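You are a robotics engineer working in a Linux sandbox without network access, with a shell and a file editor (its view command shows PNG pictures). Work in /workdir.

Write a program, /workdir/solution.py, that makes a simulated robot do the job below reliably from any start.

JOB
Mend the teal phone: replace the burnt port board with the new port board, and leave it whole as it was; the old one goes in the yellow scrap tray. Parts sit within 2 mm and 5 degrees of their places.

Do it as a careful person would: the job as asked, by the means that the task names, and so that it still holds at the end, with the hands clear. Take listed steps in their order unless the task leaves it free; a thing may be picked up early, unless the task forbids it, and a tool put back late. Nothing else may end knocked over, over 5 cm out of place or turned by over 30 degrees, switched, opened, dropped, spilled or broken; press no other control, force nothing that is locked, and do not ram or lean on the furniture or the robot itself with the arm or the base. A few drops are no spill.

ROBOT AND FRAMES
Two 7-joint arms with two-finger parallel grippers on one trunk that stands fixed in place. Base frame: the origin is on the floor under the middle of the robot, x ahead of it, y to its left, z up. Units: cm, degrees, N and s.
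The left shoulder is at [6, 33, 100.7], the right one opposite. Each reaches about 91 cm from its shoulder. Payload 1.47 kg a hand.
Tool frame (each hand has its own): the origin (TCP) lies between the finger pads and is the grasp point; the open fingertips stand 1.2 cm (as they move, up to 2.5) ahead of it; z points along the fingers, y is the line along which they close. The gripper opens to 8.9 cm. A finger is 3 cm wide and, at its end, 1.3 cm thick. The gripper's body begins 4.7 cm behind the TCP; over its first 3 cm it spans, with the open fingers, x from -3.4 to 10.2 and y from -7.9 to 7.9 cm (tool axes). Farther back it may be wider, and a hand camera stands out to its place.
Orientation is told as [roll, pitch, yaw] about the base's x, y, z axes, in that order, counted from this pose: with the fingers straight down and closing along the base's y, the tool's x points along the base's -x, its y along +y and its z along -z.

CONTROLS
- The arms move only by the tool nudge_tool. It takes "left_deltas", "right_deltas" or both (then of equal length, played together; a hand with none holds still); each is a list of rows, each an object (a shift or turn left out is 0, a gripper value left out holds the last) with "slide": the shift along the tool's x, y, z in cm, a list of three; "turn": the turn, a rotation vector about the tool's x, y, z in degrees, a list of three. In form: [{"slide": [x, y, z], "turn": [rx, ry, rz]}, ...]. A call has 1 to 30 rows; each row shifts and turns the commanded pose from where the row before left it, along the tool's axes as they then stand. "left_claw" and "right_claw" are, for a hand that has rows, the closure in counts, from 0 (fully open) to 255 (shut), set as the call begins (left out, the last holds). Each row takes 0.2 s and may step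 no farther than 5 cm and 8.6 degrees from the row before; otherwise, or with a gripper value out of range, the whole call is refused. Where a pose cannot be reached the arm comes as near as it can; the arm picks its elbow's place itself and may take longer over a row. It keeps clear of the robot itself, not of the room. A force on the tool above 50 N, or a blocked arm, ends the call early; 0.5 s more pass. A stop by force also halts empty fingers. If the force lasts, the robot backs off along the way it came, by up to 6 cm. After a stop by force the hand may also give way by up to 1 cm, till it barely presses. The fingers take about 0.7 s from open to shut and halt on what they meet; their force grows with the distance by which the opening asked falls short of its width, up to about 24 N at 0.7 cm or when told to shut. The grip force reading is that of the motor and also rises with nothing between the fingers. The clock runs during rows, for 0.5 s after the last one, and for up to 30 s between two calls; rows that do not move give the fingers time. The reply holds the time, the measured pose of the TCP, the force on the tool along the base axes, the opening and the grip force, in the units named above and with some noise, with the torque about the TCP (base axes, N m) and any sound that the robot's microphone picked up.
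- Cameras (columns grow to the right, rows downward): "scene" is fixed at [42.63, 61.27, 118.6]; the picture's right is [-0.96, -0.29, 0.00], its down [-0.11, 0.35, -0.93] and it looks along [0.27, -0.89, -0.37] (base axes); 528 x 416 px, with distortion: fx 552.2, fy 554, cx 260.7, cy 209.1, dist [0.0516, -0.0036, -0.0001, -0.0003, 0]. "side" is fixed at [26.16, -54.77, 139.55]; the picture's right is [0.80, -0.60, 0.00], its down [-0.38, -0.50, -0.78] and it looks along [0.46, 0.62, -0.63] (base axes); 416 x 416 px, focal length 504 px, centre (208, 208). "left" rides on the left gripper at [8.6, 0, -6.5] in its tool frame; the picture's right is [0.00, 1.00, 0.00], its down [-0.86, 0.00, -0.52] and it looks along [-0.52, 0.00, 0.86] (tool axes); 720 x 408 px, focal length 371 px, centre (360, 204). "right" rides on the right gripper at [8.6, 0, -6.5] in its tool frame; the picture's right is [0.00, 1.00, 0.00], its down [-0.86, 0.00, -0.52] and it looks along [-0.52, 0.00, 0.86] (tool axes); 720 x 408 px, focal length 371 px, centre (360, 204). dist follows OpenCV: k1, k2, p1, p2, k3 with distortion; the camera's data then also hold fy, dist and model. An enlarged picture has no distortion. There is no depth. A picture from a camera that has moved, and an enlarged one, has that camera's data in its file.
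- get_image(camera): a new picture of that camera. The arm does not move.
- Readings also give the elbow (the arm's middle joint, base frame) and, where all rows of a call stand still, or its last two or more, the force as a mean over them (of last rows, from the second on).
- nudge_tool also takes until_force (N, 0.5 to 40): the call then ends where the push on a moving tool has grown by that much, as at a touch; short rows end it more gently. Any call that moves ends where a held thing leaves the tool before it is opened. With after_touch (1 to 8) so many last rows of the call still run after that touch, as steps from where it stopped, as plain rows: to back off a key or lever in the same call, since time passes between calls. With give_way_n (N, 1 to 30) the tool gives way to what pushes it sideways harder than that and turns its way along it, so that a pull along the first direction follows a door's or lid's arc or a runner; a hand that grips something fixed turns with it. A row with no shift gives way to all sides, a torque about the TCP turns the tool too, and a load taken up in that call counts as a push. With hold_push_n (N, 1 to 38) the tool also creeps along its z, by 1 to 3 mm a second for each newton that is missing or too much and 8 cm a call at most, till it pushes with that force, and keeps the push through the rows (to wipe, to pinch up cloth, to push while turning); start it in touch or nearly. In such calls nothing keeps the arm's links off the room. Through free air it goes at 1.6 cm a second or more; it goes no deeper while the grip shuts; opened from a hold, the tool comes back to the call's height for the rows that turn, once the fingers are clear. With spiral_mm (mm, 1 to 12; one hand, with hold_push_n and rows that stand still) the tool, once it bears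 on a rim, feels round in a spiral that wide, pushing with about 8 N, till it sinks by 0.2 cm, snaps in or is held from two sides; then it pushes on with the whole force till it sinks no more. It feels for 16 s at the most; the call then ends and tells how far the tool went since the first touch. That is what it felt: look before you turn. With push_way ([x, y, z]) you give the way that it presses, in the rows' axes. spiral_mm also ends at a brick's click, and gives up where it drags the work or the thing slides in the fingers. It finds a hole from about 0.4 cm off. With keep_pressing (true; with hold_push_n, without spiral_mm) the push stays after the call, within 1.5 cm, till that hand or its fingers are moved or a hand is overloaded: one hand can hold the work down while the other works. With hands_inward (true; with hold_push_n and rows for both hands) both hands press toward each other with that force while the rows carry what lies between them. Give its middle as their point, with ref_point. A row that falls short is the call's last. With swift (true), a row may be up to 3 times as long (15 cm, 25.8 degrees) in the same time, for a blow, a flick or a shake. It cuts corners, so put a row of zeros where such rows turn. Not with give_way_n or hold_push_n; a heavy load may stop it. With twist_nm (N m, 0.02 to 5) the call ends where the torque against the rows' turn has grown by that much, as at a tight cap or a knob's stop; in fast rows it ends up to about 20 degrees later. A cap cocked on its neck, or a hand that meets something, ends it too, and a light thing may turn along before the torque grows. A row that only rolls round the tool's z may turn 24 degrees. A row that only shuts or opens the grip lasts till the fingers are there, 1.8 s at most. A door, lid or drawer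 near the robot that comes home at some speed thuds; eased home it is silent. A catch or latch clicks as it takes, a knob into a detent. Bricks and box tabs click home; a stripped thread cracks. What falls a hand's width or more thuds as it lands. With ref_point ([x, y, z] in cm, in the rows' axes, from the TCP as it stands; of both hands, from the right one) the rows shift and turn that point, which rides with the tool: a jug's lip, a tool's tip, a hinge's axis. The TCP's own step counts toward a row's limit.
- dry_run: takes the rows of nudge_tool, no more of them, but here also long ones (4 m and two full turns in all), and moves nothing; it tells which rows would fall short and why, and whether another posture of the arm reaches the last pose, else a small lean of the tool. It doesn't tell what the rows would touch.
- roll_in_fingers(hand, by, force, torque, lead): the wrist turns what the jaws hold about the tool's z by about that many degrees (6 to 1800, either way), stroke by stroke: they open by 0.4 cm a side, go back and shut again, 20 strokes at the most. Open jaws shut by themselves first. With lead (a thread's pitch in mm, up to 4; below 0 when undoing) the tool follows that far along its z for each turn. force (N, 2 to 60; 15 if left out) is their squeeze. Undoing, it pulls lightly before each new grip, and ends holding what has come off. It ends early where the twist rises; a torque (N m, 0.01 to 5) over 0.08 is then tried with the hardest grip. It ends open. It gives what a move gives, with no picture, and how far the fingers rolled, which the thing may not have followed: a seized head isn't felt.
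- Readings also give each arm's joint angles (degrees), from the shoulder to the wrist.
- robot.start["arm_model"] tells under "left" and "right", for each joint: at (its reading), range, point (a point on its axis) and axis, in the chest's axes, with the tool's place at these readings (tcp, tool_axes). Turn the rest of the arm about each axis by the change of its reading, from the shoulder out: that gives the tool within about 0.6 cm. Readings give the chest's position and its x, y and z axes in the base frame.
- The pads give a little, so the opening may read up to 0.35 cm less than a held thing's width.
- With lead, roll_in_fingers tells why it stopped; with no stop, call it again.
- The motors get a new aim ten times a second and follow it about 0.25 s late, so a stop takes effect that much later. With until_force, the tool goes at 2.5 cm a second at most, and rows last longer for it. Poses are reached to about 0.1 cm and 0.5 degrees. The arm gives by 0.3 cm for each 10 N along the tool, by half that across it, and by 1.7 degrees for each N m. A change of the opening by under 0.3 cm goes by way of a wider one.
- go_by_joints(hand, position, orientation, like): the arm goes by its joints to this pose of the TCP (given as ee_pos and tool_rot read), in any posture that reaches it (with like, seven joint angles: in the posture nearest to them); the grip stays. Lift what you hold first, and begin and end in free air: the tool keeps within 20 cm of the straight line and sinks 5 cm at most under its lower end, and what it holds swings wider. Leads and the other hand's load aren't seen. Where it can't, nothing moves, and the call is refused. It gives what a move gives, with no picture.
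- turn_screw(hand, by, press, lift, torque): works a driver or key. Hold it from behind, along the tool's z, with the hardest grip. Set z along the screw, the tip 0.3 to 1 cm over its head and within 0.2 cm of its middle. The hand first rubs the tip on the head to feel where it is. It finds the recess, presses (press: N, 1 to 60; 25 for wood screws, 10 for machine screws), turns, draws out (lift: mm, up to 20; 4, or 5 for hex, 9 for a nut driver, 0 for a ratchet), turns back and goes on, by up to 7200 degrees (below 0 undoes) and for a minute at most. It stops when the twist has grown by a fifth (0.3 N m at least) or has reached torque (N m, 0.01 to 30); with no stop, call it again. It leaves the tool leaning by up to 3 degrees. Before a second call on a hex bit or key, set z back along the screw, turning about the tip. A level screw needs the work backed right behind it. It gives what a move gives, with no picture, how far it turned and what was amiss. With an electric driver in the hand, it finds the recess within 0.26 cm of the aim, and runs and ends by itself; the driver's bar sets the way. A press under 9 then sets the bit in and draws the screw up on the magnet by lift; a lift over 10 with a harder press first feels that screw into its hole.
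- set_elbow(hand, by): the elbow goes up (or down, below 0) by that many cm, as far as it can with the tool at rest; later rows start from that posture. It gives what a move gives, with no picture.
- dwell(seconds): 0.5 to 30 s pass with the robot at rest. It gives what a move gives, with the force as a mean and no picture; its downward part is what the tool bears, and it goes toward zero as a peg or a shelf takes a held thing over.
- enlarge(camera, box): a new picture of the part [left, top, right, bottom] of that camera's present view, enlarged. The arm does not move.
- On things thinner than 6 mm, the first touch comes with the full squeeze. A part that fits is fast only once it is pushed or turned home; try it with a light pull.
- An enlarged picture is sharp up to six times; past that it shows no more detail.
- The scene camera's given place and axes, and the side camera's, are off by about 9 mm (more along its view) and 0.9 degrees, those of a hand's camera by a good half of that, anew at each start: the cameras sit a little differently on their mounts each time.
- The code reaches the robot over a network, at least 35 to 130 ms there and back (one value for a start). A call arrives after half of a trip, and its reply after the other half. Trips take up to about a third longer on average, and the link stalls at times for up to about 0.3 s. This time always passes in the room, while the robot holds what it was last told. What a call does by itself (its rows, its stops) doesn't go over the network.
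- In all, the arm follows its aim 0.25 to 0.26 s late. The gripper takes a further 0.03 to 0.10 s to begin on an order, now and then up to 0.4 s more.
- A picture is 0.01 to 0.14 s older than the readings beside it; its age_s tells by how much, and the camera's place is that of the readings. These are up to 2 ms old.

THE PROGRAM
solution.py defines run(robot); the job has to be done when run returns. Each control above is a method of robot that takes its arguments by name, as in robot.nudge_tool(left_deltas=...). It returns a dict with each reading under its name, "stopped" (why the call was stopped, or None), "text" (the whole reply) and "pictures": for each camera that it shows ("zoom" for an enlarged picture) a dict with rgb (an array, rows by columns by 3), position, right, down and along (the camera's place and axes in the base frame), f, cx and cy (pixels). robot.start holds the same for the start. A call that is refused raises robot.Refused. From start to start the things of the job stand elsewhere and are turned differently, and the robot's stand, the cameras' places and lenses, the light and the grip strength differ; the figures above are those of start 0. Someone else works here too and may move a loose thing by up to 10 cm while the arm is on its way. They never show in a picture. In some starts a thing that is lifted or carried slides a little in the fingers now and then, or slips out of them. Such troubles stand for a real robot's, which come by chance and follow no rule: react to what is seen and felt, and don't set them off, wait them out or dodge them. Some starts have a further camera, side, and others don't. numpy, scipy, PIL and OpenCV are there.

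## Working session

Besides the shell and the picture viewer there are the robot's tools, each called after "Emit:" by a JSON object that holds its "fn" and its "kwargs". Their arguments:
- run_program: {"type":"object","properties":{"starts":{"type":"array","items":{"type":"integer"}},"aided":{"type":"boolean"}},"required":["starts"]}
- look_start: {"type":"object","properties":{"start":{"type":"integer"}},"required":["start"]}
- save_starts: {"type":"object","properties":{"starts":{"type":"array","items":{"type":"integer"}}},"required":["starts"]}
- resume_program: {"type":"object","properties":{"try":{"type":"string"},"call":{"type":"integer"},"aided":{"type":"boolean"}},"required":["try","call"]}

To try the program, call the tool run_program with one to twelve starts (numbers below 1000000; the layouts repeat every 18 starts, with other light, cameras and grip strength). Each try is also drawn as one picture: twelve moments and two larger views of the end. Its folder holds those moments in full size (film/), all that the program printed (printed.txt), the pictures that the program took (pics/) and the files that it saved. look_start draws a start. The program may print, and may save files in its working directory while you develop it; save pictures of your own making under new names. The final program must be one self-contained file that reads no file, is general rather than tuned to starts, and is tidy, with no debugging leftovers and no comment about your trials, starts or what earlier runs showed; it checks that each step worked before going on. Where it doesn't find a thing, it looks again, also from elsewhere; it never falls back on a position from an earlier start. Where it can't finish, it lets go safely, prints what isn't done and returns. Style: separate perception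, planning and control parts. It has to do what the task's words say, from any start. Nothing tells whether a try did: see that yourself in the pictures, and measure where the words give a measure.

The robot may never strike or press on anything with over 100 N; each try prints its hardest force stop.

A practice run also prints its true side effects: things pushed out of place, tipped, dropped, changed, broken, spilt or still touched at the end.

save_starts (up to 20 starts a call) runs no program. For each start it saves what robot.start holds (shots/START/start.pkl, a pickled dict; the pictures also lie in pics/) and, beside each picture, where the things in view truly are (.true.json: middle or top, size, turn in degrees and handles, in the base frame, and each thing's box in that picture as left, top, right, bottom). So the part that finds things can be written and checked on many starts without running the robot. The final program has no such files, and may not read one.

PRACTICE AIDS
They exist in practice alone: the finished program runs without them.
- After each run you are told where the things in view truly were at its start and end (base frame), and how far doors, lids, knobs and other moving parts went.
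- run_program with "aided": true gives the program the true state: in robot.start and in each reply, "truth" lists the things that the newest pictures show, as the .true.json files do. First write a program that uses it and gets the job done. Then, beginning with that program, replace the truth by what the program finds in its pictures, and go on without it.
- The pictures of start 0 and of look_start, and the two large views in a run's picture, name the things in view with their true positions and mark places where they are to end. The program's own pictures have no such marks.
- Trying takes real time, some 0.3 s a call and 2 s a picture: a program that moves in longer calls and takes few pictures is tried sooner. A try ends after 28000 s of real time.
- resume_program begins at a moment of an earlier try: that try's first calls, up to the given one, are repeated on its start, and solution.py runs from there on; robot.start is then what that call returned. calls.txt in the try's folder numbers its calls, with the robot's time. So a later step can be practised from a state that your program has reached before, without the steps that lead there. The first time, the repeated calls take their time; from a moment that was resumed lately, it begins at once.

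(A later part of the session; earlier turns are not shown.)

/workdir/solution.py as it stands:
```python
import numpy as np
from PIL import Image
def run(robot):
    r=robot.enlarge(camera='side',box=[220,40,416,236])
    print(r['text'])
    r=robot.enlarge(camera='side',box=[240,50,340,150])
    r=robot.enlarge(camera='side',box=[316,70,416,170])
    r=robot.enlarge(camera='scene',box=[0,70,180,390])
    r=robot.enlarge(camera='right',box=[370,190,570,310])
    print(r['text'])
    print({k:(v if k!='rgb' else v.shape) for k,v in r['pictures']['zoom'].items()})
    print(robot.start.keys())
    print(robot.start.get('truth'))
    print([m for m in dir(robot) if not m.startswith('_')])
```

```bash
cd /workdir; ls -R runs; cat runs/002_start0/calls.txt
```

```text
runs:
002_start0

runs/002_start0:
calls.txt
film
film.png
pics
printed.txt
solution.py

runs/002_start0/film:
00_0s.png
01_0s.png
02_0s.png
03_0s.png
04_0s.png
05_0s.png
06_1s.png
07_1s.png
08_1s.png
09_1s.png
10_1s.png
11_1s.png

runs/002_start0/pics:
000_left.json
000_left.png
000_right.json
000_right.png
000_scene.json
000_scene.png
000_side.json
000_side.png
001_zoom.json
001_zoom.png
002_zoom.json
002_zoom.png
003_zoom.json
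003_zoom.png
004_zoom.json
004_zoom.png
005_zoom.json
005_zoom.png
1 0.1 s enlarge
2 0.3 s enlarge
3 0.4 s enlarge
4 0.5 s enlarge
5 0.7 s enlarge
```

```bash
cd /workdir; python3 -c "
from PIL import Image
ims=[Image.open(f'runs/002_start0/pics/00{i}_zoom.png') for i in range(1,6)]
print([i.size for i in ims])
M=Image.new('RGB',(1250,830))
for k in range(3): M.paste(ims[k],(k*416,0))
M.paste(ims[3],(0,416));M.paste(ims[4],(530,416));M.save('pics/a.png')"
```

```text
[(416, 416), (416, 416), (416, 416), (528, 419), (720, 408)]
```

View /workdir/pics/a.png

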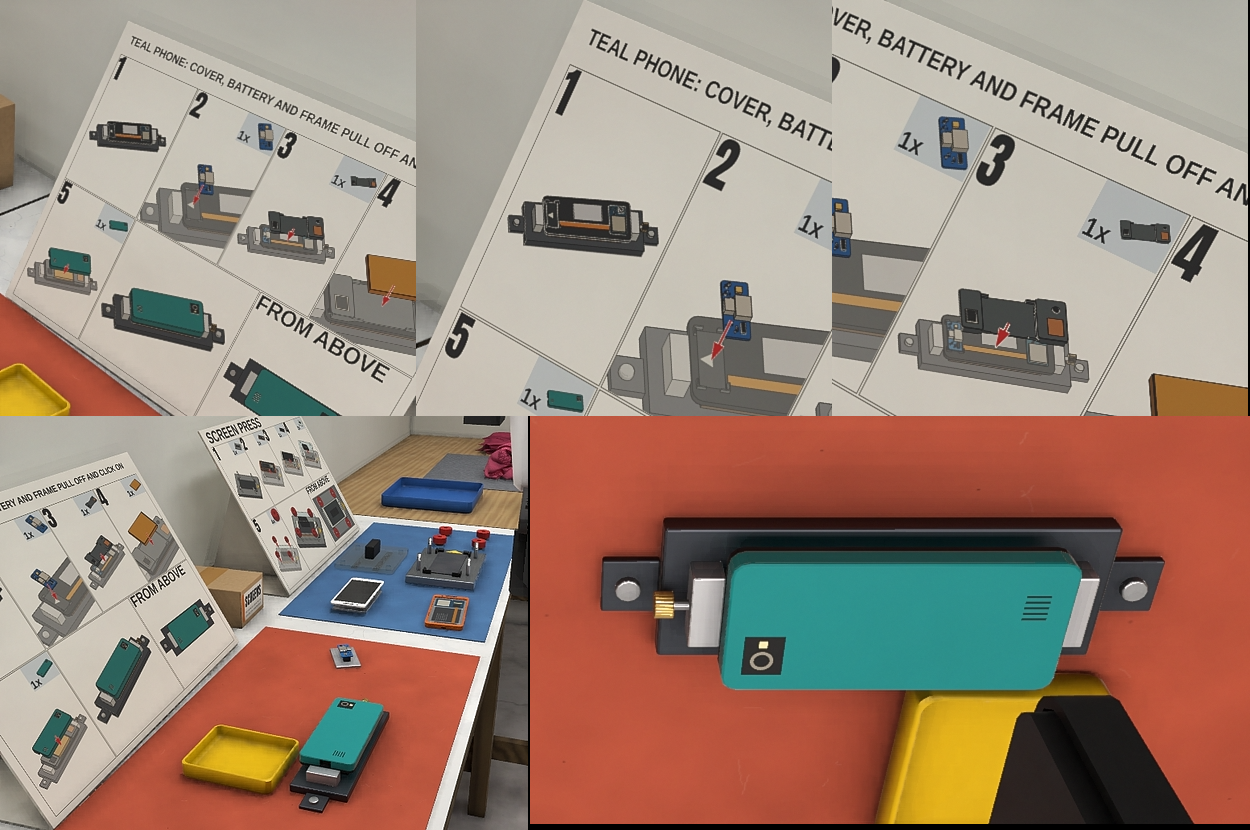

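```bash
mkdir -p /workdir/dev; cd /workdir; cat > dev/lib.py <<'E'
import numpy as np, cv2, math
from scipy.spatial.transform import Rotation as Rot
R0=np.diag([-1.,1.,-1.])
def rpy2R(rpy): return Rot.from_euler('xyz',rpy,degrees=True).as_matrix()@R0
def toolR(yaw=0,tilt=0,roll=0):
    # tilt: fingers lean toward the hand's forward direction
    return Rot.from_euler('z',yaw,degrees=True).as_matrix()@Rot.from_euler('y',-tilt,degrees=True).as_matrix()@Rot.from_euler('x',roll,degrees=True).as_matrix()@R0
def project(p,P):
    d=np.asarray(P,float)-p['position']
    z=d@p['along']
    return np.stack([p['cx']+p['f']*(d@p['right'])/z,p['cy']+p['f']*(d@p['down'])/z],-1)
class Arm:
    def __init__(s,robot,side):
        s.robot=robot;s.side=side;s.r=robot.start;s.sync()
    def sync(s):
        s.p=s.pos();s.R=s.rot()
    def pos(s): return np.array(s.r[s.side+'_ee_pos'])
    def rot(s): return rpy2R(s.r[s.side+'_tool_rot'])
    def show(s,tag=''):
        r=s.r;k=s.side
        snd=[l for l in r['text'].split('\n') if not l.startswith(('left_','right_','clock','chest'))]
        print(tag,'t',r['clock'],'cmd',np.round(s.p,2),'pos',r[k+'_ee_pos'],r[k+'_tool_rot'],'F',r[k+'_wrist_force'],'T',r[k+'_torque'],'w',r[k+'_gripper_width'],r[k+'_gripper_force'],'|',r['stopped'],snd)
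    def rows(s,p,R,step=4.,ang=8.,n=1):
        rv=Rot.from_matrix(s.R.T@R).as_rotvec(degrees=True)
        n=max(n,int(math.ceil(np.linalg.norm(p-s.p)/step)),int(math.ceil(np.linalg.norm(rv)/ang)))
        out=[];Rc=s.R
        for i in range(n):
            out.append({'slide':(Rc.T@((p-s.p)/n)).tolist(),'turn':(rv/n).tolist()})
            Rc=Rc@Rot.from_rotvec(rv/n,degrees=True).as_matrix()
        return out
    def go(s,p=None,R=None,step=4.,claw=None,still=0,n=1,**kw):
        p=s.p if p is None else np.array(p,float);R=s.R if R is None else R
        rows=s.rows(p,R,step,n=n)+[{'slide':[0,0,0]}]*still
        while rows:
            a={s.side+'_deltas':rows[:30]};rows=rows[30:]
            if claw is not None:a[s.side+'_claw']=int(claw)
            s.r=s.robot.nudge_tool(**a,**kw)
            if s.r['stopped']: break
        s.p=p;s.R=R
        if s.r['stopped'] or 'hold_push_n' in kw: s.sync()
        return s.r
    def pic(s):
        r=s.robot.get_image(camera=s.side);return r['pictures'][s.side]
    def zoom(s,P,w,cam=None):
        # enlarged picture round point P, w px of the plain picture wide
        pos=s.pos()+s.rot()@[8.6,0,-6.5];R=s.rot()
        p=dict(position=pos,right=R@[0,1,0],down=R@[-.856,0,-.517],along=R@[-.517,0,.856],f=371,cx=360,cy=204)
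        u,v=project(p,P);h=w*408/720
        l=np.clip(u-w/2,0,720-w);t=np.clip(v-h/2,0,408-h)
        r=s.robot.enlarge(camera=s.side,box=[int(l),int(t),int(l+w),int(t+h)])
        return r['pictures']['zoom']
    def look(s,P,dist,yaw=0,tilt=0,up=12,**kw):
        # put the camera so that P is dist away, 'up' degrees above the optical axis
        R=toolR(yaw,tilt);a=math.radians(31.15-up)
        d=R@[-math.sin(a),0,math.cos(a)]
        return s.go(np.array(P)-dist*d-R@[8.6,0,-6.5],R,**kw)
def truth(r):
    return {t['name']:t for t in r.get('truth',[])}
E
cat > dev/mk.sh <<'E'
#!/bin/bash
cat /workdir/dev/lib.py - > /workdir/solution.py
E
chmod +x dev/mk.sh
cat > dev/mont.py <<'E'
import sys,glob
from PIL import Image
# usage: mont.py out cols files...
out,cols=sys.argv[1],int(sys.argv[2]);fs=sys.argv[3:]
rot=False;sc=1
if fs[0]=='-r':rot=True;fs=fs[1:]
if fs[0].startswith('-s'):sc=float(fs[0][2:]);fs=fs[1:]
ims=[Image.open(f).convert('RGB') for f in fs]
if rot: ims=[i.rotate(180) for i in ims]
if sc!=1: ims=[i.resize((int(i.width*sc),int(i.height*sc)),Image.LANCZOS) for i in ims]
w=max(i.width for i in ims);h=max(i.height for i in ims)
M=Image.new('RGB',(w*cols,h*((len(ims)+cols-1)//cols)))
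for k,im in enumerate(ims): M.paste(im,((k%cols)*w,(k//cols)*h))
M.save('/workdir/pics/'+out+'.png')
E
dev/mk.sh <<'E'
def run(robot):
    T=truth(robot.start)
    c=np.array(T['teal back cover']['centre'])
    L=Arm(robot,'left');Rr=Arm(robot,'right')
    L.go([40,35,104]);L.show()
    print(L.r['text']);print(L.r.keys(),L.r['pictures'].keys())
    A=Rr
    A.look([90,-2,88],38,0,25,up=10);A.show()
    p=A.pic()
    for P in ([93,12,94],[93,2,94],[93,-8,94],[93,-18,94],[86,10,82],[86,-4,82],[86,-18,82]):
        A.zoom(P,200)
    A.look(c,20,0,-15);A.show();A.zoom(c,400)
    A.look(c,22,90,20);A.show();A.zoom(c,300)
    A.look(c,22,0,35);A.show();A.zoom(c,400)
    b=np.array(T['new port board']['centre'])
    A.look(b,18,27,-15);A.show();A.zoom(b,160)
    A.look(b,18,27,35);A.show();A.zoom(b,160)
    A.look(b,18,-63,30);A.show();A.zoom(b,160)
E
```

```text
(no output)
```

Emit:
{"fn": "run_program", "kwargs": {"starts": [0], "aided": true}}

```text
start 0: the program ran to its end; ended at 23 s after 22 calls; force stops 0; side effects: none; picture: runs/003_start0/film.png
truly, at the start (base frame, cm): new port board middle [69.6, -25.6, 75.6], turned 27.0 degrees; teal back cover middle [63.0, -4.0, 76.8], turned -90.0 degrees; scrap top [72.3, 1.7, 74.6], turned -1.0 degrees; yellow scrap tray middle [72.3, 1.7, 75.1], turned -1.0 degrees; board rest middle [69.6, -25.6, 74.8], turned -63.0 degrees
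truly, at the end (base frame, cm): new port board middle [69.6, -25.6, 75.6], turned 27.0 degrees; teal back cover middle [63.0, -4.0, 76.8], turned -90.0 degrees; scrap top [72.3, 1.7, 74.6], turned -1.0 degrees; board rest middle [69.6, -25.6, 74.8], turned -63.0 degrees; yellow scrap tray middle [72.3, 1.7, 75.1], turned -1.0 degrees; orange phone middle [59.0, -46.0, 74.6], turned -86.0 degrees; new phone screen middle [74.0, -47.0, 75.6], turned 90.0 degrees; screen rest middle [74.0, -47.0, 74.8], turned -90.0 degrees; phone leaflet middle [94.3, -4.2, 87.3], turned -88.0 degrees; screen carton middle [95.0, -35.0, 77.0], turned -88.0 degrees
 -43.48, 128.43]
left joints allow a turn about the tool's z of: [70.0, -360.0]
chest position: [0.01, 0.0, 100.71]
chest axes: [[1.0, 0.0, 0.0], [0.0, 1.0, 0.0], [0.0, 0.0, 1.0]]
dict_keys(['stopped', 'text', 'clock', 'left_ee_pos', 'left_tool_rot', 'left_wrist_force', 'left_torque', 'left_gripper_width', 'left_gripper_force', 'left_joint angles', 'left_elbow', 'right_ee_pos', 'right_tool_rot', 'right_wrist_force', 'right_torque', 'right_gripper_width', 'right_gripper_force', 'right_joint angles', 'right_elbow', "left joints allow a turn about the tool's z of", 'chest position', 'chest axes', 'truth', 'pictures']) dict_keys([])
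 t 5.3 cmd [ 73.14  -2.   112.07] pos [72.66, -2.43, 111.67] [0.0, -24.4, 0.0] F [-1.1, -0.6, 0.7] T [-0.02, -0.01, 0.02] w 8.86 0.1 | None ['right hand out of reach, approached as far as the arm can: row 9 (row 9: the arm is stretched; short by 0.7 cm and 0.0 degrees)', "right joints allow a turn about the tool's z of: [340.0, -10.0]"]
 t 7.7 cmd [68.18 -4.   88.24] pos [70.65, -3.05, 103.91] [0.1, -11.3, 0.0] F [-0.7, 0.1, 0.7] T [0.02, -0.01, 0.04] w 8.86 0.1 | None ['right hand out of reach, approached as far as the arm can: row 3 (row 3: the arm is stretched; short by 2.2 cm and 4.0 degrees)', "right joints allow a turn about the tool's z of: [330.0, -20.0]"]
 t 10.8 cmd [63.   -7.59 90.69] pos [67.15, -5.34, 103.81] [-15.4, -21.3, 58.6] F [0.1, 0.4, -0.1] T [0.0, -0.05, 0.0] w 8.86 0.0 | None ['right hand out of reach, approached as far as the arm can: row 8 (row 8: joint 7 at its end (1 is at the shoulder); short by 0.5 cm and 6.0 degrees)', "right joints allow a turn about the tool's z of: [350.0, 0.0]"]
 t 15.0 cmd [55.94 -4.   89.29] pos [64.27, 1.38, 101.11] [3.0, -49.1, -38.8] F [-0.3, 0.2, -0.7] T [0.04, 0.0, 0.03] w 8.86 0.1 | None ["right joints allow a turn about the tool's z of: [270.0, -100.0]"]
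 t 17.4 cmd [ 74.34 -23.18  85.05] pos [67.93, -25.12, 100.93] [-4.4, 1.6, -10.1] F [0.5, -0.6, 0.7] T [-0.05, 0.0, 0.02] w 8.86 0.0 | None ["right joints allow a turn about the tool's z of: [320.0, -40.0]"]
 t 19.6 cmd [ 66.2  -27.33  85.75] pos [59.1, -23.79, 99.37] [-7.1, -48.3, -5.0] F [-0.7, 0.1, -0.8] T [0.02, -0.05, 0.05] w 8.86 0.0 | None ["right joints allow a turn about the tool's z of: [300.0, -80.0]"]
 t 22.8 cmd [ 68.28 -23.    86.04] pos [63.17, -21.49, 100.14] [16.2, -33.8, -108.4] F [0.7, 0.3, 0.4] T [-0.01, 0.05, -0.03] w 8.86 0.1 | None ["right joints allow a turn about the tool's z of: [200.0, -140.0]"]
```

```bash
cd /workdir; ls runs/003_start0/pics/*.png; python3 dev/mont.py a 2 -r $(ls runs/003_start0/pics/*.png | sed -n 5,12p)
```

```text
runs/003_start0/pics/000_left.png
runs/003_start0/pics/000_right.png
runs/003_start0/pics/000_scene.png
runs/003_start0/pics/000_side.png
runs/003_start0/pics/004_right.png
runs/003_start0/pics/005_zoom.png
runs/003_start0/pics/006_zoom.png
runs/003_start0/pics/007_zoom.png
runs/003_start0/pics/008_zoom.png
runs/003_start0/pics/009_zoom.png
runs/003_start0/pics/010_zoom.png
runs/003_start0/pics/011_zoom.png
runs/003_start0/pics/013_zoom.png
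runs/003_start0/pics/016_zoom.png
runs/003_start0/pics/018_zoom.png
runs/003_start0/pics/021_zoom.png
runs/003_start0/pics/023_zoom.png
runs/003_start0/pics/026_zoom.png
```

View /workdir/pics/a.png

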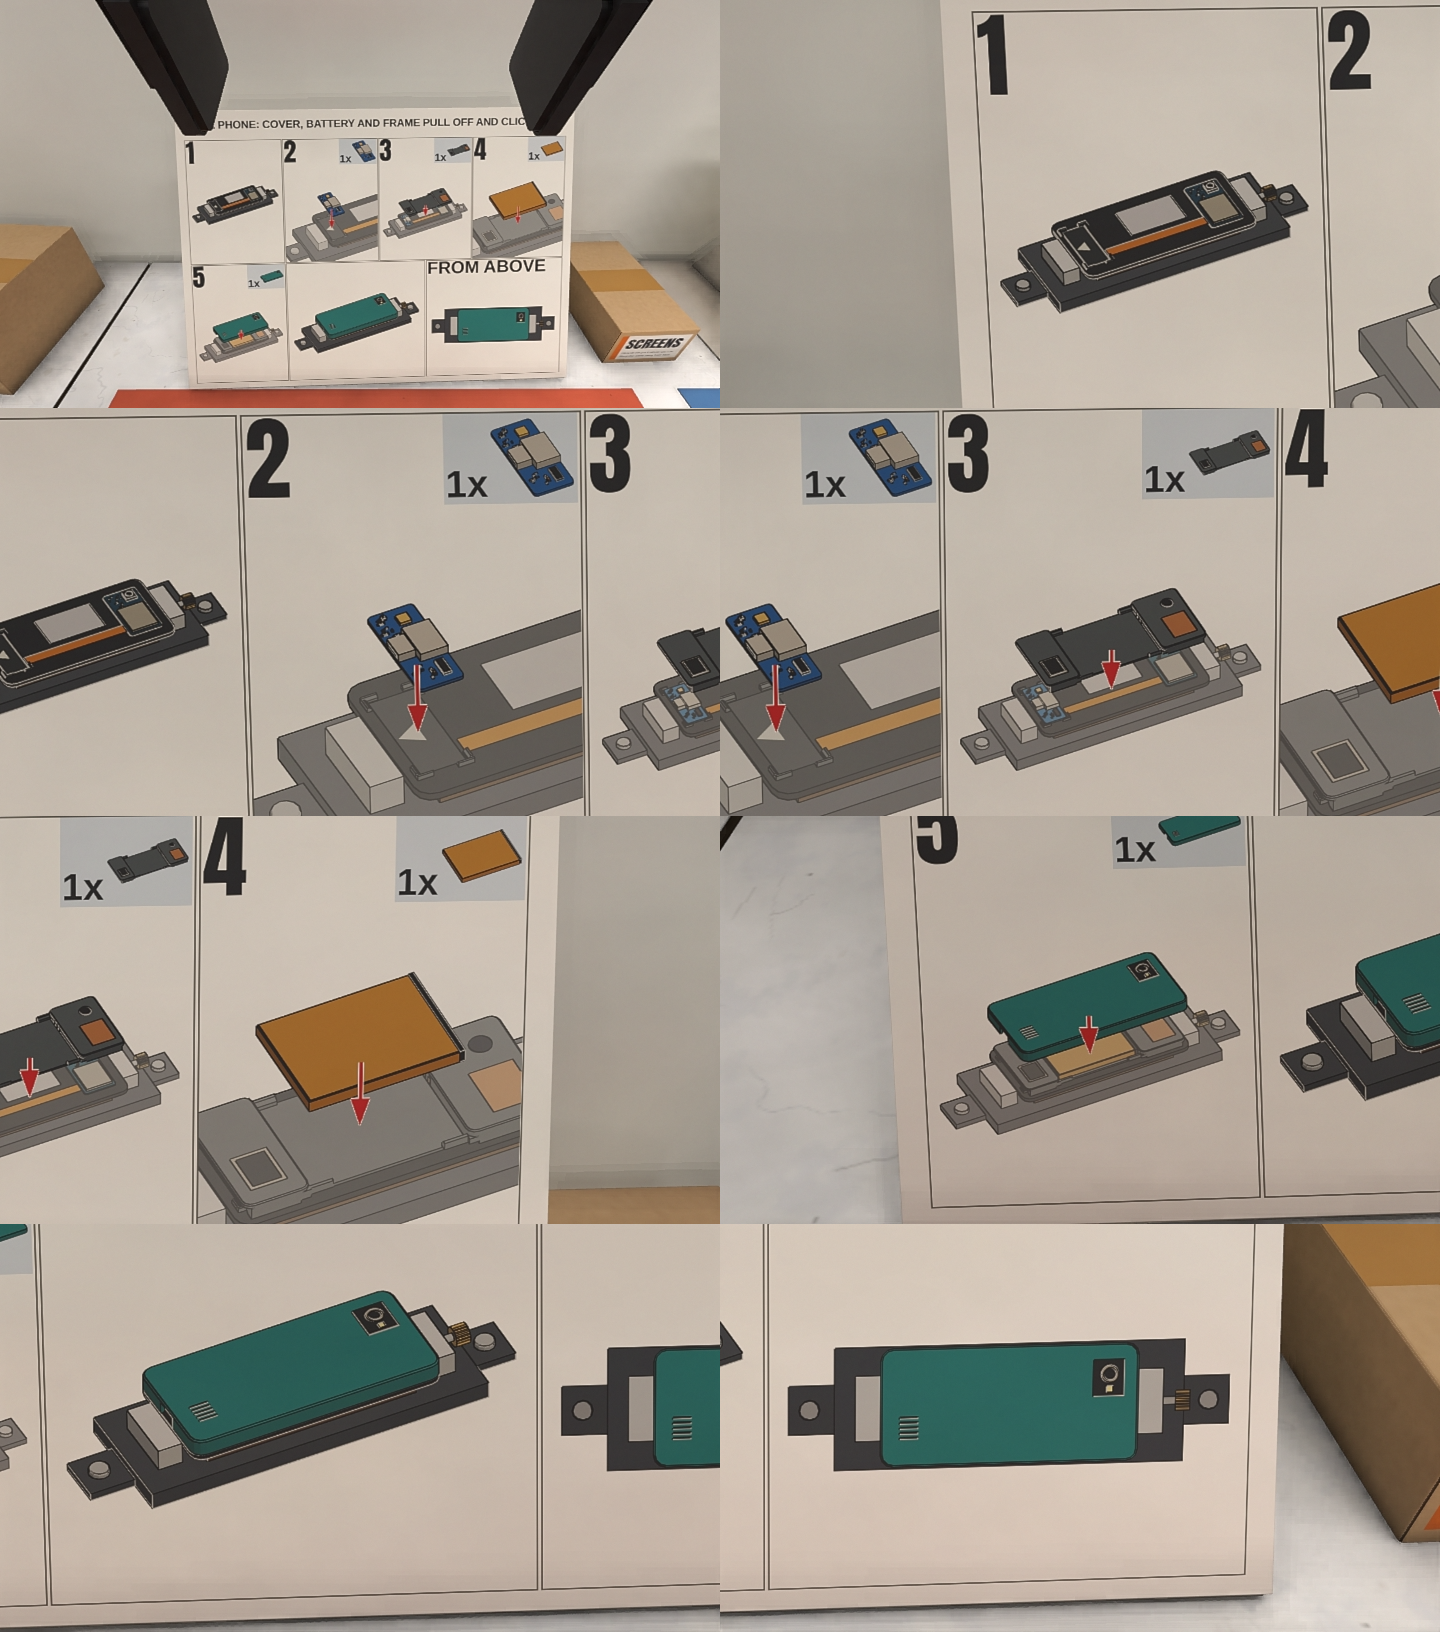

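```bash
cd /workdir; cat > dev/kin.py <<'E'
import numpy as np,pickle
from lib import *
class Kin:
    def __init__(s,start,side):
        m=start['arm_model'][side]
        s.at=np.array(m['at']);s.rng=np.array(m['range']);s.pt=np.array(m['point']);s.ax=np.array(m['axis'])
        s.ax/=np.linalg.norm(s.ax,axis=1)[:,None]
        s.tcp=np.array(m['tcp']);s.T=np.array(m['tool_axes']).T;s.ch=np.array(start['chest position'])
    def fk(s,q):
        R=np.eye(3);t=np.zeros(3);P=[];A=[]
        for i in range(7):
            P.append(R@s.pt[i]+t+s.ch);A.append(R@s.ax[i])
            Ri=Rot.from_rotvec(s.ax[i]*(q[i]-s.at[i]),degrees=True).as_matrix()
            t=R@(s.pt[i]-Ri@s.pt[i])+t;R=R@Ri
        return R@s.tcp+t+s.ch,R@s.T,np.array(P),np.array(A)
    def ik(s,p,R,q,it=100):
        q=np.array(q,float)
        for k in range(it):
            pp,RR,P,A=s.fk(q)
            e=np.r_[p-pp,20*Rot.from_matrix(R@RR.T).as_rotvec()]
            if np.linalg.norm(e)<.02:break
            J=np.r_[np.cross(A,pp-P).T,20*A.T]
            dq=np.degrees(J.T@np.linalg.solve(J@J.T+1*np.eye(6),e))
            dq*=min(1,10/np.abs(dq).max())
            q=np.clip(q+dq,s.rng[:,0],s.rng[:,1])
        return q,np.linalg.norm(e)
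if __name__=='__main__':
    st=pickle.load(open('/workdir/shots/0/start.pkl','rb'))
    for side in ('left','right'):
        K=Kin(st,side)
        print(np.linalg.norm(np.diff(K.pt,axis=0),axis=1),np.linalg.norm(K.pt[3]-K.pt[0]))
        for q4 in range(0,60,10):
            q=K.at.copy();q[3]=q4;P=K.fk(q)[2];print(q4,np.linalg.norm(P[5]-P[0]))
    K=Kin(st,'right')
    for z in (76,82,90):
      for tilt in (0,10,20):
        q=K.at
        for d in np.arange(45,95,.5):
            q,e=K.ik(np.array([6+d,-33,z]),toolR(0,tilt),q)
            if e>.05:break
        print(z,tilt,d,q.round())
    for P in ([53,6,77],[58,11,77],[63,-4,77],[68,1,77],[68,6,77],[68,16,77],[52,-11,76],[65,-31,76],[70,-5,76]):
      for side in ('left','right'):
        K=Kin(st,side);q,e=K.ik(np.array(P),toolR(0),K.at)
        print(P,side,q.round(),round(e,2),K.fk(q)[2][3].round())
E
cd dev; python3 kin.py; cat ../runs/003_start0/calls.txt | head -30
```

```text
[ 0.         29.29773711  5.24504528 35.11947323  0.         12.32011769] 29.766345089714996
0 63.603031794113576
10 64.47772719484132
20 64.86514033631146
30 64.76226133218023
40 64.16988932485884
50 63.092627779408815
[ 0.         29.29617552  5.25100943 35.11484871  0.         12.32033279] 29.76396478965798
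0 63.595018906682384
10 64.47011871526917
20 64.8579917708671
30 64.75562465066457
40 64.16381251076486
50 63.0871544027148
76 0 73.0 [ 175.  -80. -166.   24.  -14.   76. -175.]
76 10 77.0 [ 175.  -82. -165.   23.  -16.   66. -175.]
76 20 80.5 [ 175.  -84. -163.   23.  -19.   54. -175.]
82 0 72.5 [ 175.  -75. -162.   23.  -18.   83. -175.]
82 10 77.0 [ 175.  -76. -166.   23.  -14.   70. -175.]
82 20 80.5 [ 175.  -79. -157.   23.  -25.   60. -175.]
90 0 71.5 [ 175.  -67. -165.   24.  -14.   89. -175.]
90 10 76.0 [ 175.  -69. -165.   24.  -14.   77. -175.]
90 20 80.0 [ 175.  -72. -163.   23.  -17.   66. -175.]
[53, 6, 77] left [  49.   32.  -20.  111.   16.   40. -161.] 0.0 [ 20.  20. 123.]
[53, 6, 77] right [  71.   50.  -41.   90.   38.   55. -162.] 0.0 [ 17. -10. 117.]
[58, 11, 77] left [  43.   36.  -22.  105.   19.   43. -169.] 0.0 [ 23.  20. 122.]
[58, 11, 77] right [  62.   63.  -39.   63.   38.   65. -156.] 0.0 [ 22. -10. 110.]
[63, -4, 77] left [  44.   57.  -18.   66.   17.   60. -155.] 0.0 [ 27.  15. 113.]
[63, -4, 77] right [  56.   55.  -42.   80.   40.   59. -174.] 0.0 [ 24. -13. 114.]
[68, 1, 77] left [  37.   62.  -19.   56.   19.   64. -160.] 0.01 [ 30.  17. 110.]
[68, 1, 77] right [  45.   70.  -40.   48.   40.   72. -165.] 0.01 [ 29. -15. 107.]
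[68, 6, 77] left [  36.   57.  -21.   67.   20.   60. -166.] 0.01 [ 29.  18. 113.]
[68, 6, 77] right [  33.   77.   -3.   27.    3.   75. -149.] 0.57 [ 31. -17. 102.]
[68, 16, 77] left [  30.   49.  -20.   81.   19.   53. -175.] 0.02 [ 29.  22. 116.]
[68, 16, 77] right [  39.   82.   -3.   18.    3.   74. -142.] 4.58 [ 29. -15.  99.]
[52, -11, 76] left [  55.   48.  -15.   83.   14.   51. -144.] 0.01 [ 22.  13. 117.]
[52, -11, 76] right [  60.   32.  -36.  118.   30.   39. -175.] 0.02 [ 18. -18. 123.]
[65, -31, 76] left [  47.   79.   -1.   29.    1.   60. -133.] 10.39 [ 26.  11. 101.]
[65, -31, 76] right [ 145.  -50. -135.   96.  -43.   53. -153.] 0.0 [ 29. -44. 117.]
[70, -5, 76] left [  31.   85.    0.   14.   -0.   78. -149.] 1.27 [32. 18. 98.]
[70, -5, 76] right [  42.   69.  -39.   54.   39.   69. -171.] 0.0 [ 30. -16. 108.]
1 2.7 s nudge_tool
2 5.3 s nudge_tool
3 5.4 s get_image
4 5.6 s enlarge
5 5.7 s enlarge
6 5.9 s enlarge
7 6.0 s enlarge
8 6.2 s enlarge
9 6.3 s enlarge
10 6.4 s enlarge
11 7.7 s nudge_tool
12 7.8 s enlarge
13 10.8 s nudge_tool
14 11.0 s enlarge
15 15.0 s nudge_tool
16 15.1 s enlarge
17 17.4 s nudge_tool
18 17.5 s enlarge
19 19.6 s nudge_tool
20 19.7 s enlarge
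21 22.8 s nudge_tool
22 23.0 s enlarge
```

```bash
cd /workdir; dev/mk.sh <<'E'
def run(robot):
    T=truth(robot.start)
    c=np.array(T['teal back cover']['centre'])
    L=Arm(robot,'left');A=Arm(robot,'right')
    L.go([45,35,104]);L.show()
    A.look(c,19,0,-15);A.show();A.zoom(c,400)
    A.look(c,19,-90,30);A.show();A.zoom(c,300)
    A.look(c,19,0,35);A.show();A.zoom(c,400)
    b=np.array(T['new port board']['centre'])
    A.look(b,18,0,-15);A.show();A.zoom(b,160)
    A.look(b,18,0,35);A.show();A.zoom(b,160)
    A.look(b,18,-83,30);A.show();A.zoom(b,160)
    A.go([47,-3,88],toolR(-90));A.show()
    A.go([58,-10,88],toolR(-90));A.show()
    A.go([64,-2,88],toolR(-90));A.show()
    for claw in (0,60,90,120,150,190,255):
        A.go([64,-2,78],claw=claw,still=3);A.show(f'claw {claw}')
        A.go([64,-2,74],step=.15,until_force=2);A.show(' touch')
        A.r=robot.dwell(seconds=.5);A.show(' dwell')
        A.go(A.p+[0,0,1]);A.show(' up')
    print(A.r['text'])
E
```

```text
(no output)
```

Emit:
{"fn": "run_program", "kwargs": {"starts": [2], "aided": true}}

```text
start 2: the program ran to its end; ended at 67 s after 44 calls; force stops 0; side effects: none; picture: runs/004_start2/film.png
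truly, at the start (base frame, cm): new port board middle [52.7, -10.6, 75.6], turned 7.0 degrees; teal back cover middle [53.0, 6.0, 76.8], turned -90.0 degrees; scrap top [65.5, -13.0, 74.6], turned -90.0 degrees; board rest middle [52.7, -10.6, 74.8], turned -83.0 degrees; orange phone middle [49.0, -36.0, 74.6], turned -86.0 degrees; yellow scrap tray middle [65.5, -13.0, 75.1], turned -90.0 degrees; new phone screen middle [64.0, -37.0, 75.6], turned 90.0 degrees; screen rest middle [64.0, -37.0, 74.8], turned -90.0 degrees
truly, at the end (base frame, cm): new port board middle [52.7, -10.6, 75.6], turned 7.0 degrees; teal back cover middle [53.0, 6.0, 76.8], turned -90.0 degrees; scrap top [65.5, -13.0, 74.6], turned -90.0 degrees; yellow scrap tray middle [65.5, -13.0, 75.1], turned -90.0 degrees; board rest middle [52.7, -10.6, 74.8], turned -83.0 degrees; phone leaflet middle [84.9, 6.0, 87.3], turned -90.0 degrees; screen carton middle [85.0, -25.0, 77.0], turned -88.0 degrees; new phone screen middle [64.0, -37.0, 75.6], turned 90.0 degrees; screen rest middle [64.0, -37.0, 74.8], turned -90.0 degrees; orange phone middle [49.0, -36.0, 74.6], turned -86.0 degrees
 pose now lies on the row's line, as far along as the tool got ["right joints allow a turn about the tool's z of: [270.0, -120.0]", "stopped in row 10 (right hand): the force on the tool changed by as much as was asked; the commanded pose now lies on the row's line, as far along as the tool got"]
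 dwell t 59.8 cmd [64.01 -2.02 76.89] pos [64.02, -2.02, 76.9] [-2.8, 3.1, -82.8] F [-0.4, 0.0, 0.5] T [0.01, 0.02, 0.05] w 2.3 0.0 | None []
 up t 60.6 cmd [64.01 -2.02 77.89] pos [64.01, -2.06, 77.83] [-2.8, 3.1, -82.8] F [0.0, 0.5, -0.4] T [0.0, -0.01, 0.04] w 2.3 0.0 | None ["right joints allow a turn about the tool's z of: [270.0, -120.0]"]
claw 255 t 62.1 cmd [64. -2. 78.] pos [64.01, -2.04, 77.93] [-2.8, 3.1, -82.8] F [-0.2, 0.8, 0.7] T [-0.01, 0.03, 0.0] w 0.01 22.9 | None ["right joints allow a turn about the tool's z of: [270.0, -120.0]"]
 touch t 64.7 cmd [64.05 -1.95 76.75] pos [64.05, -1.95, 76.75] [-2.8, 3.1, -82.8] F [0.0, -1.2, 0.5] T [0.02, -0.03, -0.03] w 0.01 22.9 | stopped in row 10 (right hand): the force on the tool changed by as much as was asked; the commanded pose now lies on the row's line, as far along as the tool got ["right joints allow a turn about the tool's z of: [270.0, -120.0]", "stopped in row 10 (right hand): the force on the tool changed by as much as was asked; the commanded pose now lies on the row's line, as far along as the tool got"]
 dwell t 65.8 cmd [64.05 -1.95 76.75] pos [64.05, -1.96, 76.75] [-2.8, 3.1, -82.8] F [-0.8, -0.8, 0.6] T [-0.02, -0.01, 0.03] w 0.01 22.6 | None []
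 up t 67.4 cmd [64.05 -1.95 77.75] pos [64.13, -1.95, 77.67] [-2.8, 3.1, -82.8] F [-0.2, 0.3, -0.1] T [0.0, 0.0, 0.02] w 0.01 22.6 | None ["right joints allow a turn about the tool's z of: [270.0, -120.0]"]
clock: 67.4
left_ee_pos: [45.01, 34.92, 104.04]
left_tool_rot: [0.0, 0.0, 0.0]
left_wrist_force: [0.2, 0.1, -0.5]
left_torque: [0.01, -0.03, 0.01]
left_gripper_width: 8.88
left_gripper_force: 0.1
left_joint angles: [30.6, -19.9, -28.5, 122.3, -9.7, 75.6, -174.0]
left_elbow: [2.24, 38.18, 129.46]
right_ee_pos: [64.13, -1.95, 77.67]
right_tool_rot: [-2.8, 3.1, -82.8]
right_wrist_force: [-0.2, 0.3, -0.1]
right_torque: [0.0, 0.0, 0.02]
right_gripper_width: 0.01
right_gripper_force: 22.6
right_joint angles: [47.7, 56.7, -33.4, 70.6, 35.2, 64.2, -87.5]
right_elbow: [26.21, -15.13, 113.22]
right joints allow a turn about the tool's z of: [270.0, -120.0]
chest position: [0.02, 0.01, 100.7]
chest axes: [[1.0, 0.0, 0.0], [0.0, 1.0, 0.0], [0.0, 0.0, 1.0]]
```

```bash
cd /workdir; d=$(ls -d runs/* | tail -1); cat $d/printed.txt | cut -c1-260; python3 dev/mont.py a 2 -r $d/pics/*zoom.png
```

```text
 t 1.7 cmd [ 45.  35. 104.] pos [45.03, 34.93, 104.03] [-0.1, 0.1, 0.0] F [0.4, 1.3, 1.4] T [-0.02, 0.03, 0.02] w 8.88 0.0 | None ["left joints allow a turn about the tool's z of: [0.0, -360.0]"]
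 t 4.1 cmd [58.25  6.   87.25] pos [58.28, 5.84, 87.24] [-0.3, 15.1, 0.0] F [0.7, -0.4, 0.7] T [0.02, 0.02, -0.05] w 8.9 0.2 | None ["right joints allow a turn about the tool's z of: [330.0, -20.0]"]
 t 7.5 cmd [53.    9.67 87.9 ] pos [53.34, 9.16, 87.72] [-3.0, -26.6, -81.3] F [0.5, 0.0, -0.2] T [0.01, -0.03, -0.01] w 8.9 0.0 | None ['right hand out of reach, approached as far as the arm can: row 13 (row 13: the arm is stretched; short by 0.4 cm and 7.0 d
 t 10.8 cmd [48.37  6.   87.54] pos [49.23, 4.91, 87.47] [3.4, -32.2, 5.5] F [-0.3, 0.9, -0.4] T [0.02, 0.01, 0.03] w 8.9 0.2 | None ["right joints allow a turn about the tool's z of: [360.0, -70.0]"]
 t 13.0 cmd [ 58.02 -10.6   85.05] pos [60.76, -10.12, 83.59] [3.4, 17.5, 8.2] F [-0.2, 0.0, 0.9] T [0.0, 0.03, 0.02] w 8.9 0.0 | None ["right joints allow a turn about the tool's z of: [360.0, 0.0]"]
 t 15.4 cmd [ 48.88 -10.6   85.75] pos [51.69, -11.33, 84.65] [3.9, -32.1, 5.2] F [0.0, 0.3, -1.1] T [-0.03, 0.0, -0.03] w 8.9 0.1 | None ["right joints allow a turn about the tool's z of: [360.0, -70.0]"]
 t 18.3 cmd [52.34 -7.7  86.04] pos [54.75, -8.06, 85.07] [-2.7, -26.3, -74.4] F [0.6, -0.3, -0.3] T [0.02, 0.05, 0.0] w 8.9 0.1 | None ["right joints allow a turn about the tool's z of: [280.0, -110.0]"]
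 t 19.9 cmd [47. -3. 88.] pos [49.04, -4.18, 87.42] [-2.9, 3.2, -82.9] F [-0.6, 0.1, -0.3] T [-0.01, 0.04, -0.01] w 8.9 0.1 | None ["right joints allow a turn about the tool's z of: [280.0, -100.0]"]
 t 22.1 cmd [ 58. -10.  88.] pos [60.77, -9.55, 86.62] [-2.7, 3.1, -82.8] F [-0.1, -0.4, 0.0] T [0.01, -0.03, 0.01] w 8.9 0.0 | None ["right joints allow a turn about the tool's z of: [280.0, -90.0]"]
 t 24.1 cmd [64. -2. 88.] pos [65.64, -0.99, 86.8] [-2.8, 3.1, -82.8] F [-0.1, -0.4, 0.3] T [0.01, 0.01, 0.01] w 8.9 0.0 | None ["right joints allow a turn about the tool's z of: [260.0, -100.0]"]
claw 0 t 25.9 cmd [64. -2. 78.] pos [65.09, -0.49, 76.8] [-2.7, 3.1, -82.8] F [1.3, 0.0, 0.5] T [0.0, 0.01, -0.01] w 8.9 0.0 | None ["right joints allow a turn about the tool's z of: [270.0, -110.0]"]
 touch t 28.4 cmd [65.09 -0.47 75.75] pos [65.09, -0.47, 75.75] [-2.7, 3.1, -82.8] F [-0.5, -0.7, 0.9] T [-0.03, -0.01, -0.01] w 8.9 0.0 | stopped in row 9 (right hand): the force on the tool changed by as much as was asked; the commanded pose now lies on the 
 dwell t 29.5 cmd [65.09 -0.47 75.75] pos [65.1, -0.47, 75.75] [-2.7, 3.1, -82.8] F [-1.0, -0.2, 0.9] T [0.0, 0.01, -0.02] w 8.9 0.0 | None []
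 up t 30.3 cmd [65.09 -0.47 76.75] pos [65.06, -0.51, 76.69] [-2.8, 3.1, -82.8] F [0.2, -0.4, -0.7] T [0.0, -0.02, 0.03] w 8.9 0.0 | None ["right joints allow a turn about the tool's z of: [270.0, -110.0]"]
claw 60 t 31.7 cmd [64. -2. 78.] pos [64.02, -2.0, 78.0] [-2.8, 3.1, -82.8] F [-0.3, -0.1, 0.0] T [0.0, -0.02, -0.01] w 6.83 0.1 | None ["right joints allow a turn about the tool's z of: [270.0, -120.0]"]
 touch t 34.9 cmd [64.03 -2.02 76.4 ] pos [64.03, -2.02, 76.4] [-2.7, 3.1, -82.8] F [-1.3, -0.4, 0.5] T [0.03, 0.01, 0.01] w 6.83 0.0 | stopped in row 13 (right hand): the force on the tool changed by as much as was asked; the commanded pose now lies on the ro
 dwell t 36.0 cmd [64.03 -2.02 76.4 ] pos [64.05, -2.02, 76.4] [-2.8, 3.1, -82.8] F [1.0, -0.2, -0.6] T [0.01, -0.03, -0.02] w 6.83 0.1 | None []
 up t 36.8 cmd [64.03 -2.02 77.4 ] pos [64.03, -2.04, 77.29] [-2.8, 3.1, -82.8] F [-0.9, -0.6, 0.2] T [-0.01, -0.01, 0.01] w 6.83 0.0 | None ["right joints allow a turn about the tool's z of: [270.0, -120.0]"]
claw 90 t 38.1 cmd [64. -2. 78.] pos [64.02, -2.0, 78.04] [-2.8, 3.1, -82.8] F [-0.9, 0.1, 0.1] T [-0.01, 0.01, 0.01] w 5.81 0.0 | None ["right joints allow a turn about the tool's z of: [270.0, -120.0]"]
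 touch t 41.0 cmd [64.02 -2.02 76.61] pos [64.02, -2.02, 76.61] [-2.8, 3.1, -82.8] F [-1.2, 0.0, 1.3] T [-0.04, 0.0, 0.01] w 5.81 0.1 | stopped in row 11 (right hand): the force on the tool changed by as much as was asked; the commanded pose now lies on the ro
 dwell t 42.0 cmd [64.02 -2.02 76.61] pos [64.04, -2.02, 76.61] [-2.8, 3.1, -82.8] F [0.1, 0.3, -0.4] T [0.01, -0.01, -0.01] w 5.81 0.1 | None []
 up t 42.9 cmd [64.02 -2.02 77.61] pos [64.02, -2.02, 77.59] [-2.8, 3.1, -82.8] F [0.2, 0.0, 0.4] T [0.01, 0.01, 0.01] w 5.81 0.0 | None ["right joints allow a turn about the tool's z of: [270.0, -120.0]"]
claw 120 t 44.3 cmd [64. -2. 78.] pos [64.03, -2.0, 78.08] [-2.8, 3.1, -82.8] F [0.0, -0.5, -0.4] T [0.02, 0.01, -0.01] w 4.68 0.0 | None ["right joints allow a turn about the tool's z of: [270.0, -120.0]"]
 touch t 46.9 cmd [64.02 -2.02 76.76] pos [64.02, -2.02, 76.76] [-2.8, 3.1, -82.8] F [0.1, 0.3, -0.1] T [0.0, 0.0, 0.03] w 4.68 0.1 | stopped in row 10 (right hand): the force on the tool changed by as much as was asked; the commanded pose now lies on the row'
 dwell t 48.0 cmd [64.02 -2.02 76.76] pos [64.02, -2.02, 76.76] [-2.8, 3.1, -82.8] F [0.0, -0.3, 0.7] T [-0.01, 0.01, -0.01] w 4.68 0.0 | None []
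 up t 48.8 cmd [64.02 -2.02 77.76] pos [64.01, -2.03, 77.71] [-2.8, 3.1, -82.8] F [0.5, -0.8, -0.5] T [-0.04, 0.01, 0.01] w 4.68 0.1 | None ["right joints allow a turn about the tool's z of: [270.0, -120.0]"]
claw 150 t 50.2 cmd [64. -2. 78.] pos [64.01, -2.01, 77.97] [-2.8, 3.1, -82.8] F [0.4, 0.7, 0.5] T [-0.01, -0.01, -0.03] w 3.72 0.0 | None ["right joints allow a turn about the tool's z of: [270.0, -120.0]"]
 touch t 52.8 cmd [64.02 -2.02 76.83] pos [64.02, -2.02, 76.83] [-2.8, 3.1, -82.8] F [-0.4, 0.9, 0.4] T [-0.01, 0.01, 0.01] w 3.72 0.1 | stopped in row 10 (right hand): the force on the tool changed by as much as was asked; the commanded pose now lies on the r
 dwell t 53.9 cmd [64.02 -2.02 76.83] pos [64.02, -2.02, 76.83] [-2.8, 3.1, -82.8] F [-0.2, -0.4, 0.0] T [0.03, -0.01, -0.03] w 3.72 0.1 | None []
 up t 54.7 cmd [64.02 -2.02 77.83] pos [64.03, -2.03, 77.84] [-2.8, 3.1, -82.8] F [0.0, -0.4, -0.1] T [-0.03, -0.03, 0.03] w 3.72 0.0 | None ["right joints allow a turn about the tool's z of: [270.0, -120.0]"]
claw 190 t 56.1 cmd [64. -2. 78.] pos [64.03, -2.03, 77.98] [-2.8, 3.1, -82.8] F [-0.3, 0.3, 0.0] T [0.01, -0.01, -0.04] w 2.3 0.0 | None ["right joints allow a turn about the tool's z of: [270.0, -120.0]"]
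 touch t 58.7 cmd [64.01 -2.02 76.89] pos [64.01, -2.02, 76.89] [-2.8, 3.1, -82.8] F [-0.8, -0.7, 0.8] T [-0.01, 0.03, -0.01] w 2.3 0.0 | stopped in row 10 (right hand): the force on the tool changed by as much as was asked; the commanded pose now lies on the 
 dwell t 59.8 cmd [64.01 -2.02 76.89] pos [64.02, -2.02, 76.9] [-2.8, 3.1, -82.8] F [-0.4, 0.0, 0.5] T [0.01, 0.02, 0.05] w 2.3 0.0 | None []
 up t 60.6 cmd [64.01 -2.02 77.89] pos [64.01, -2.06, 77.83] [-2.8, 3.1, -82.8] F [0.0, 0.5, -0.4] T [0.0, -0.01, 0.04] w 2.3 0.0 | None ["right joints allow a turn about the tool's z of: [270.0, -120.0]"]
claw 255 t 62.1 cmd [64. -2. 78.] pos [64.01, -2.04, 77.93] [-2.8, 3.1, -82.8] F [-0.2, 0.8, 0.7] T [-0.01, 0.03, 0.0] w 0.01 22.9 | None ["right joints allow a turn about the tool's z of: [270.0, -120.0]"]
 touch t 64.7 cmd [64.05 -1.95 76.75] pos [64.05, -1.95, 76.75] [-2.8, 3.1, -82.8] F [0.0, -1.2, 0.5] T [0.02, -0.03, -0.03] w 0.01 22.9 | stopped in row 10 (right hand): the force on the tool changed by as much as was asked; the commanded pose now lies on the
 dwell t 65.8 cmd [64.05 -1.95 76.75] pos [64.05, -1.96, 76.75] [-2.8, 3.1, -82.8] F [-0.8, -0.8, 0.6] T [-0.02, -0.01, 0.03] w 0.01 22.6 | None []
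 up t 67.4 cmd [64.05 -1.95 77.75] pos [64.13, -1.95, 77.67] [-2.8, 3.1, -82.8] F [-0.2, 0.3, -0.1] T [0.0, 0.0, 0.02] w 0.01 22.6 | None ["right joints allow a turn about the tool's z of: [270.0, -120.0]"]
clock: 67.4
left_ee_pos: [45.01, 34.92, 104.04]
left_tool_rot: [0.0, 0.0, 0.0]
left_wrist_force: [0.2, 0.1, -0.5]
left_torque: [0.01, -0.03, 0.01]
left_gripper_width: 8.88
left_gripper_force: 0.1
left_joint angles: [30.6, -19.9, -28.5, 122.3, -9.7, 75.6, -174.0]
left_elbow: [2.24, 38.18, 129.46]
right_ee_pos: [64.13, -1.95, 77.67]
right_tool_rot: [-2.8, 3.1, -82.8]
right_wrist_force: [-0.2, 0.3, -0.1]
right_torque: [0.0, 0.0, 0.02]
right_gripper_width: 0.01
right_gripper_force: 22.6
right_joint angles: [47.7, 56.7, -33.4, 70.6, 35.2, 64.2, -87.5]
right_elbow: [26.21, -15.13, 113.22]
right joints allow a turn about the tool's z of: [270.0, -120.0]
chest position: [0.02, 0.01, 100.7]
chest axes: [[1.0, 0.0, 0.0], [0.0, 1.0, 0.0], [0.0, 0.0, 1.0]]
```

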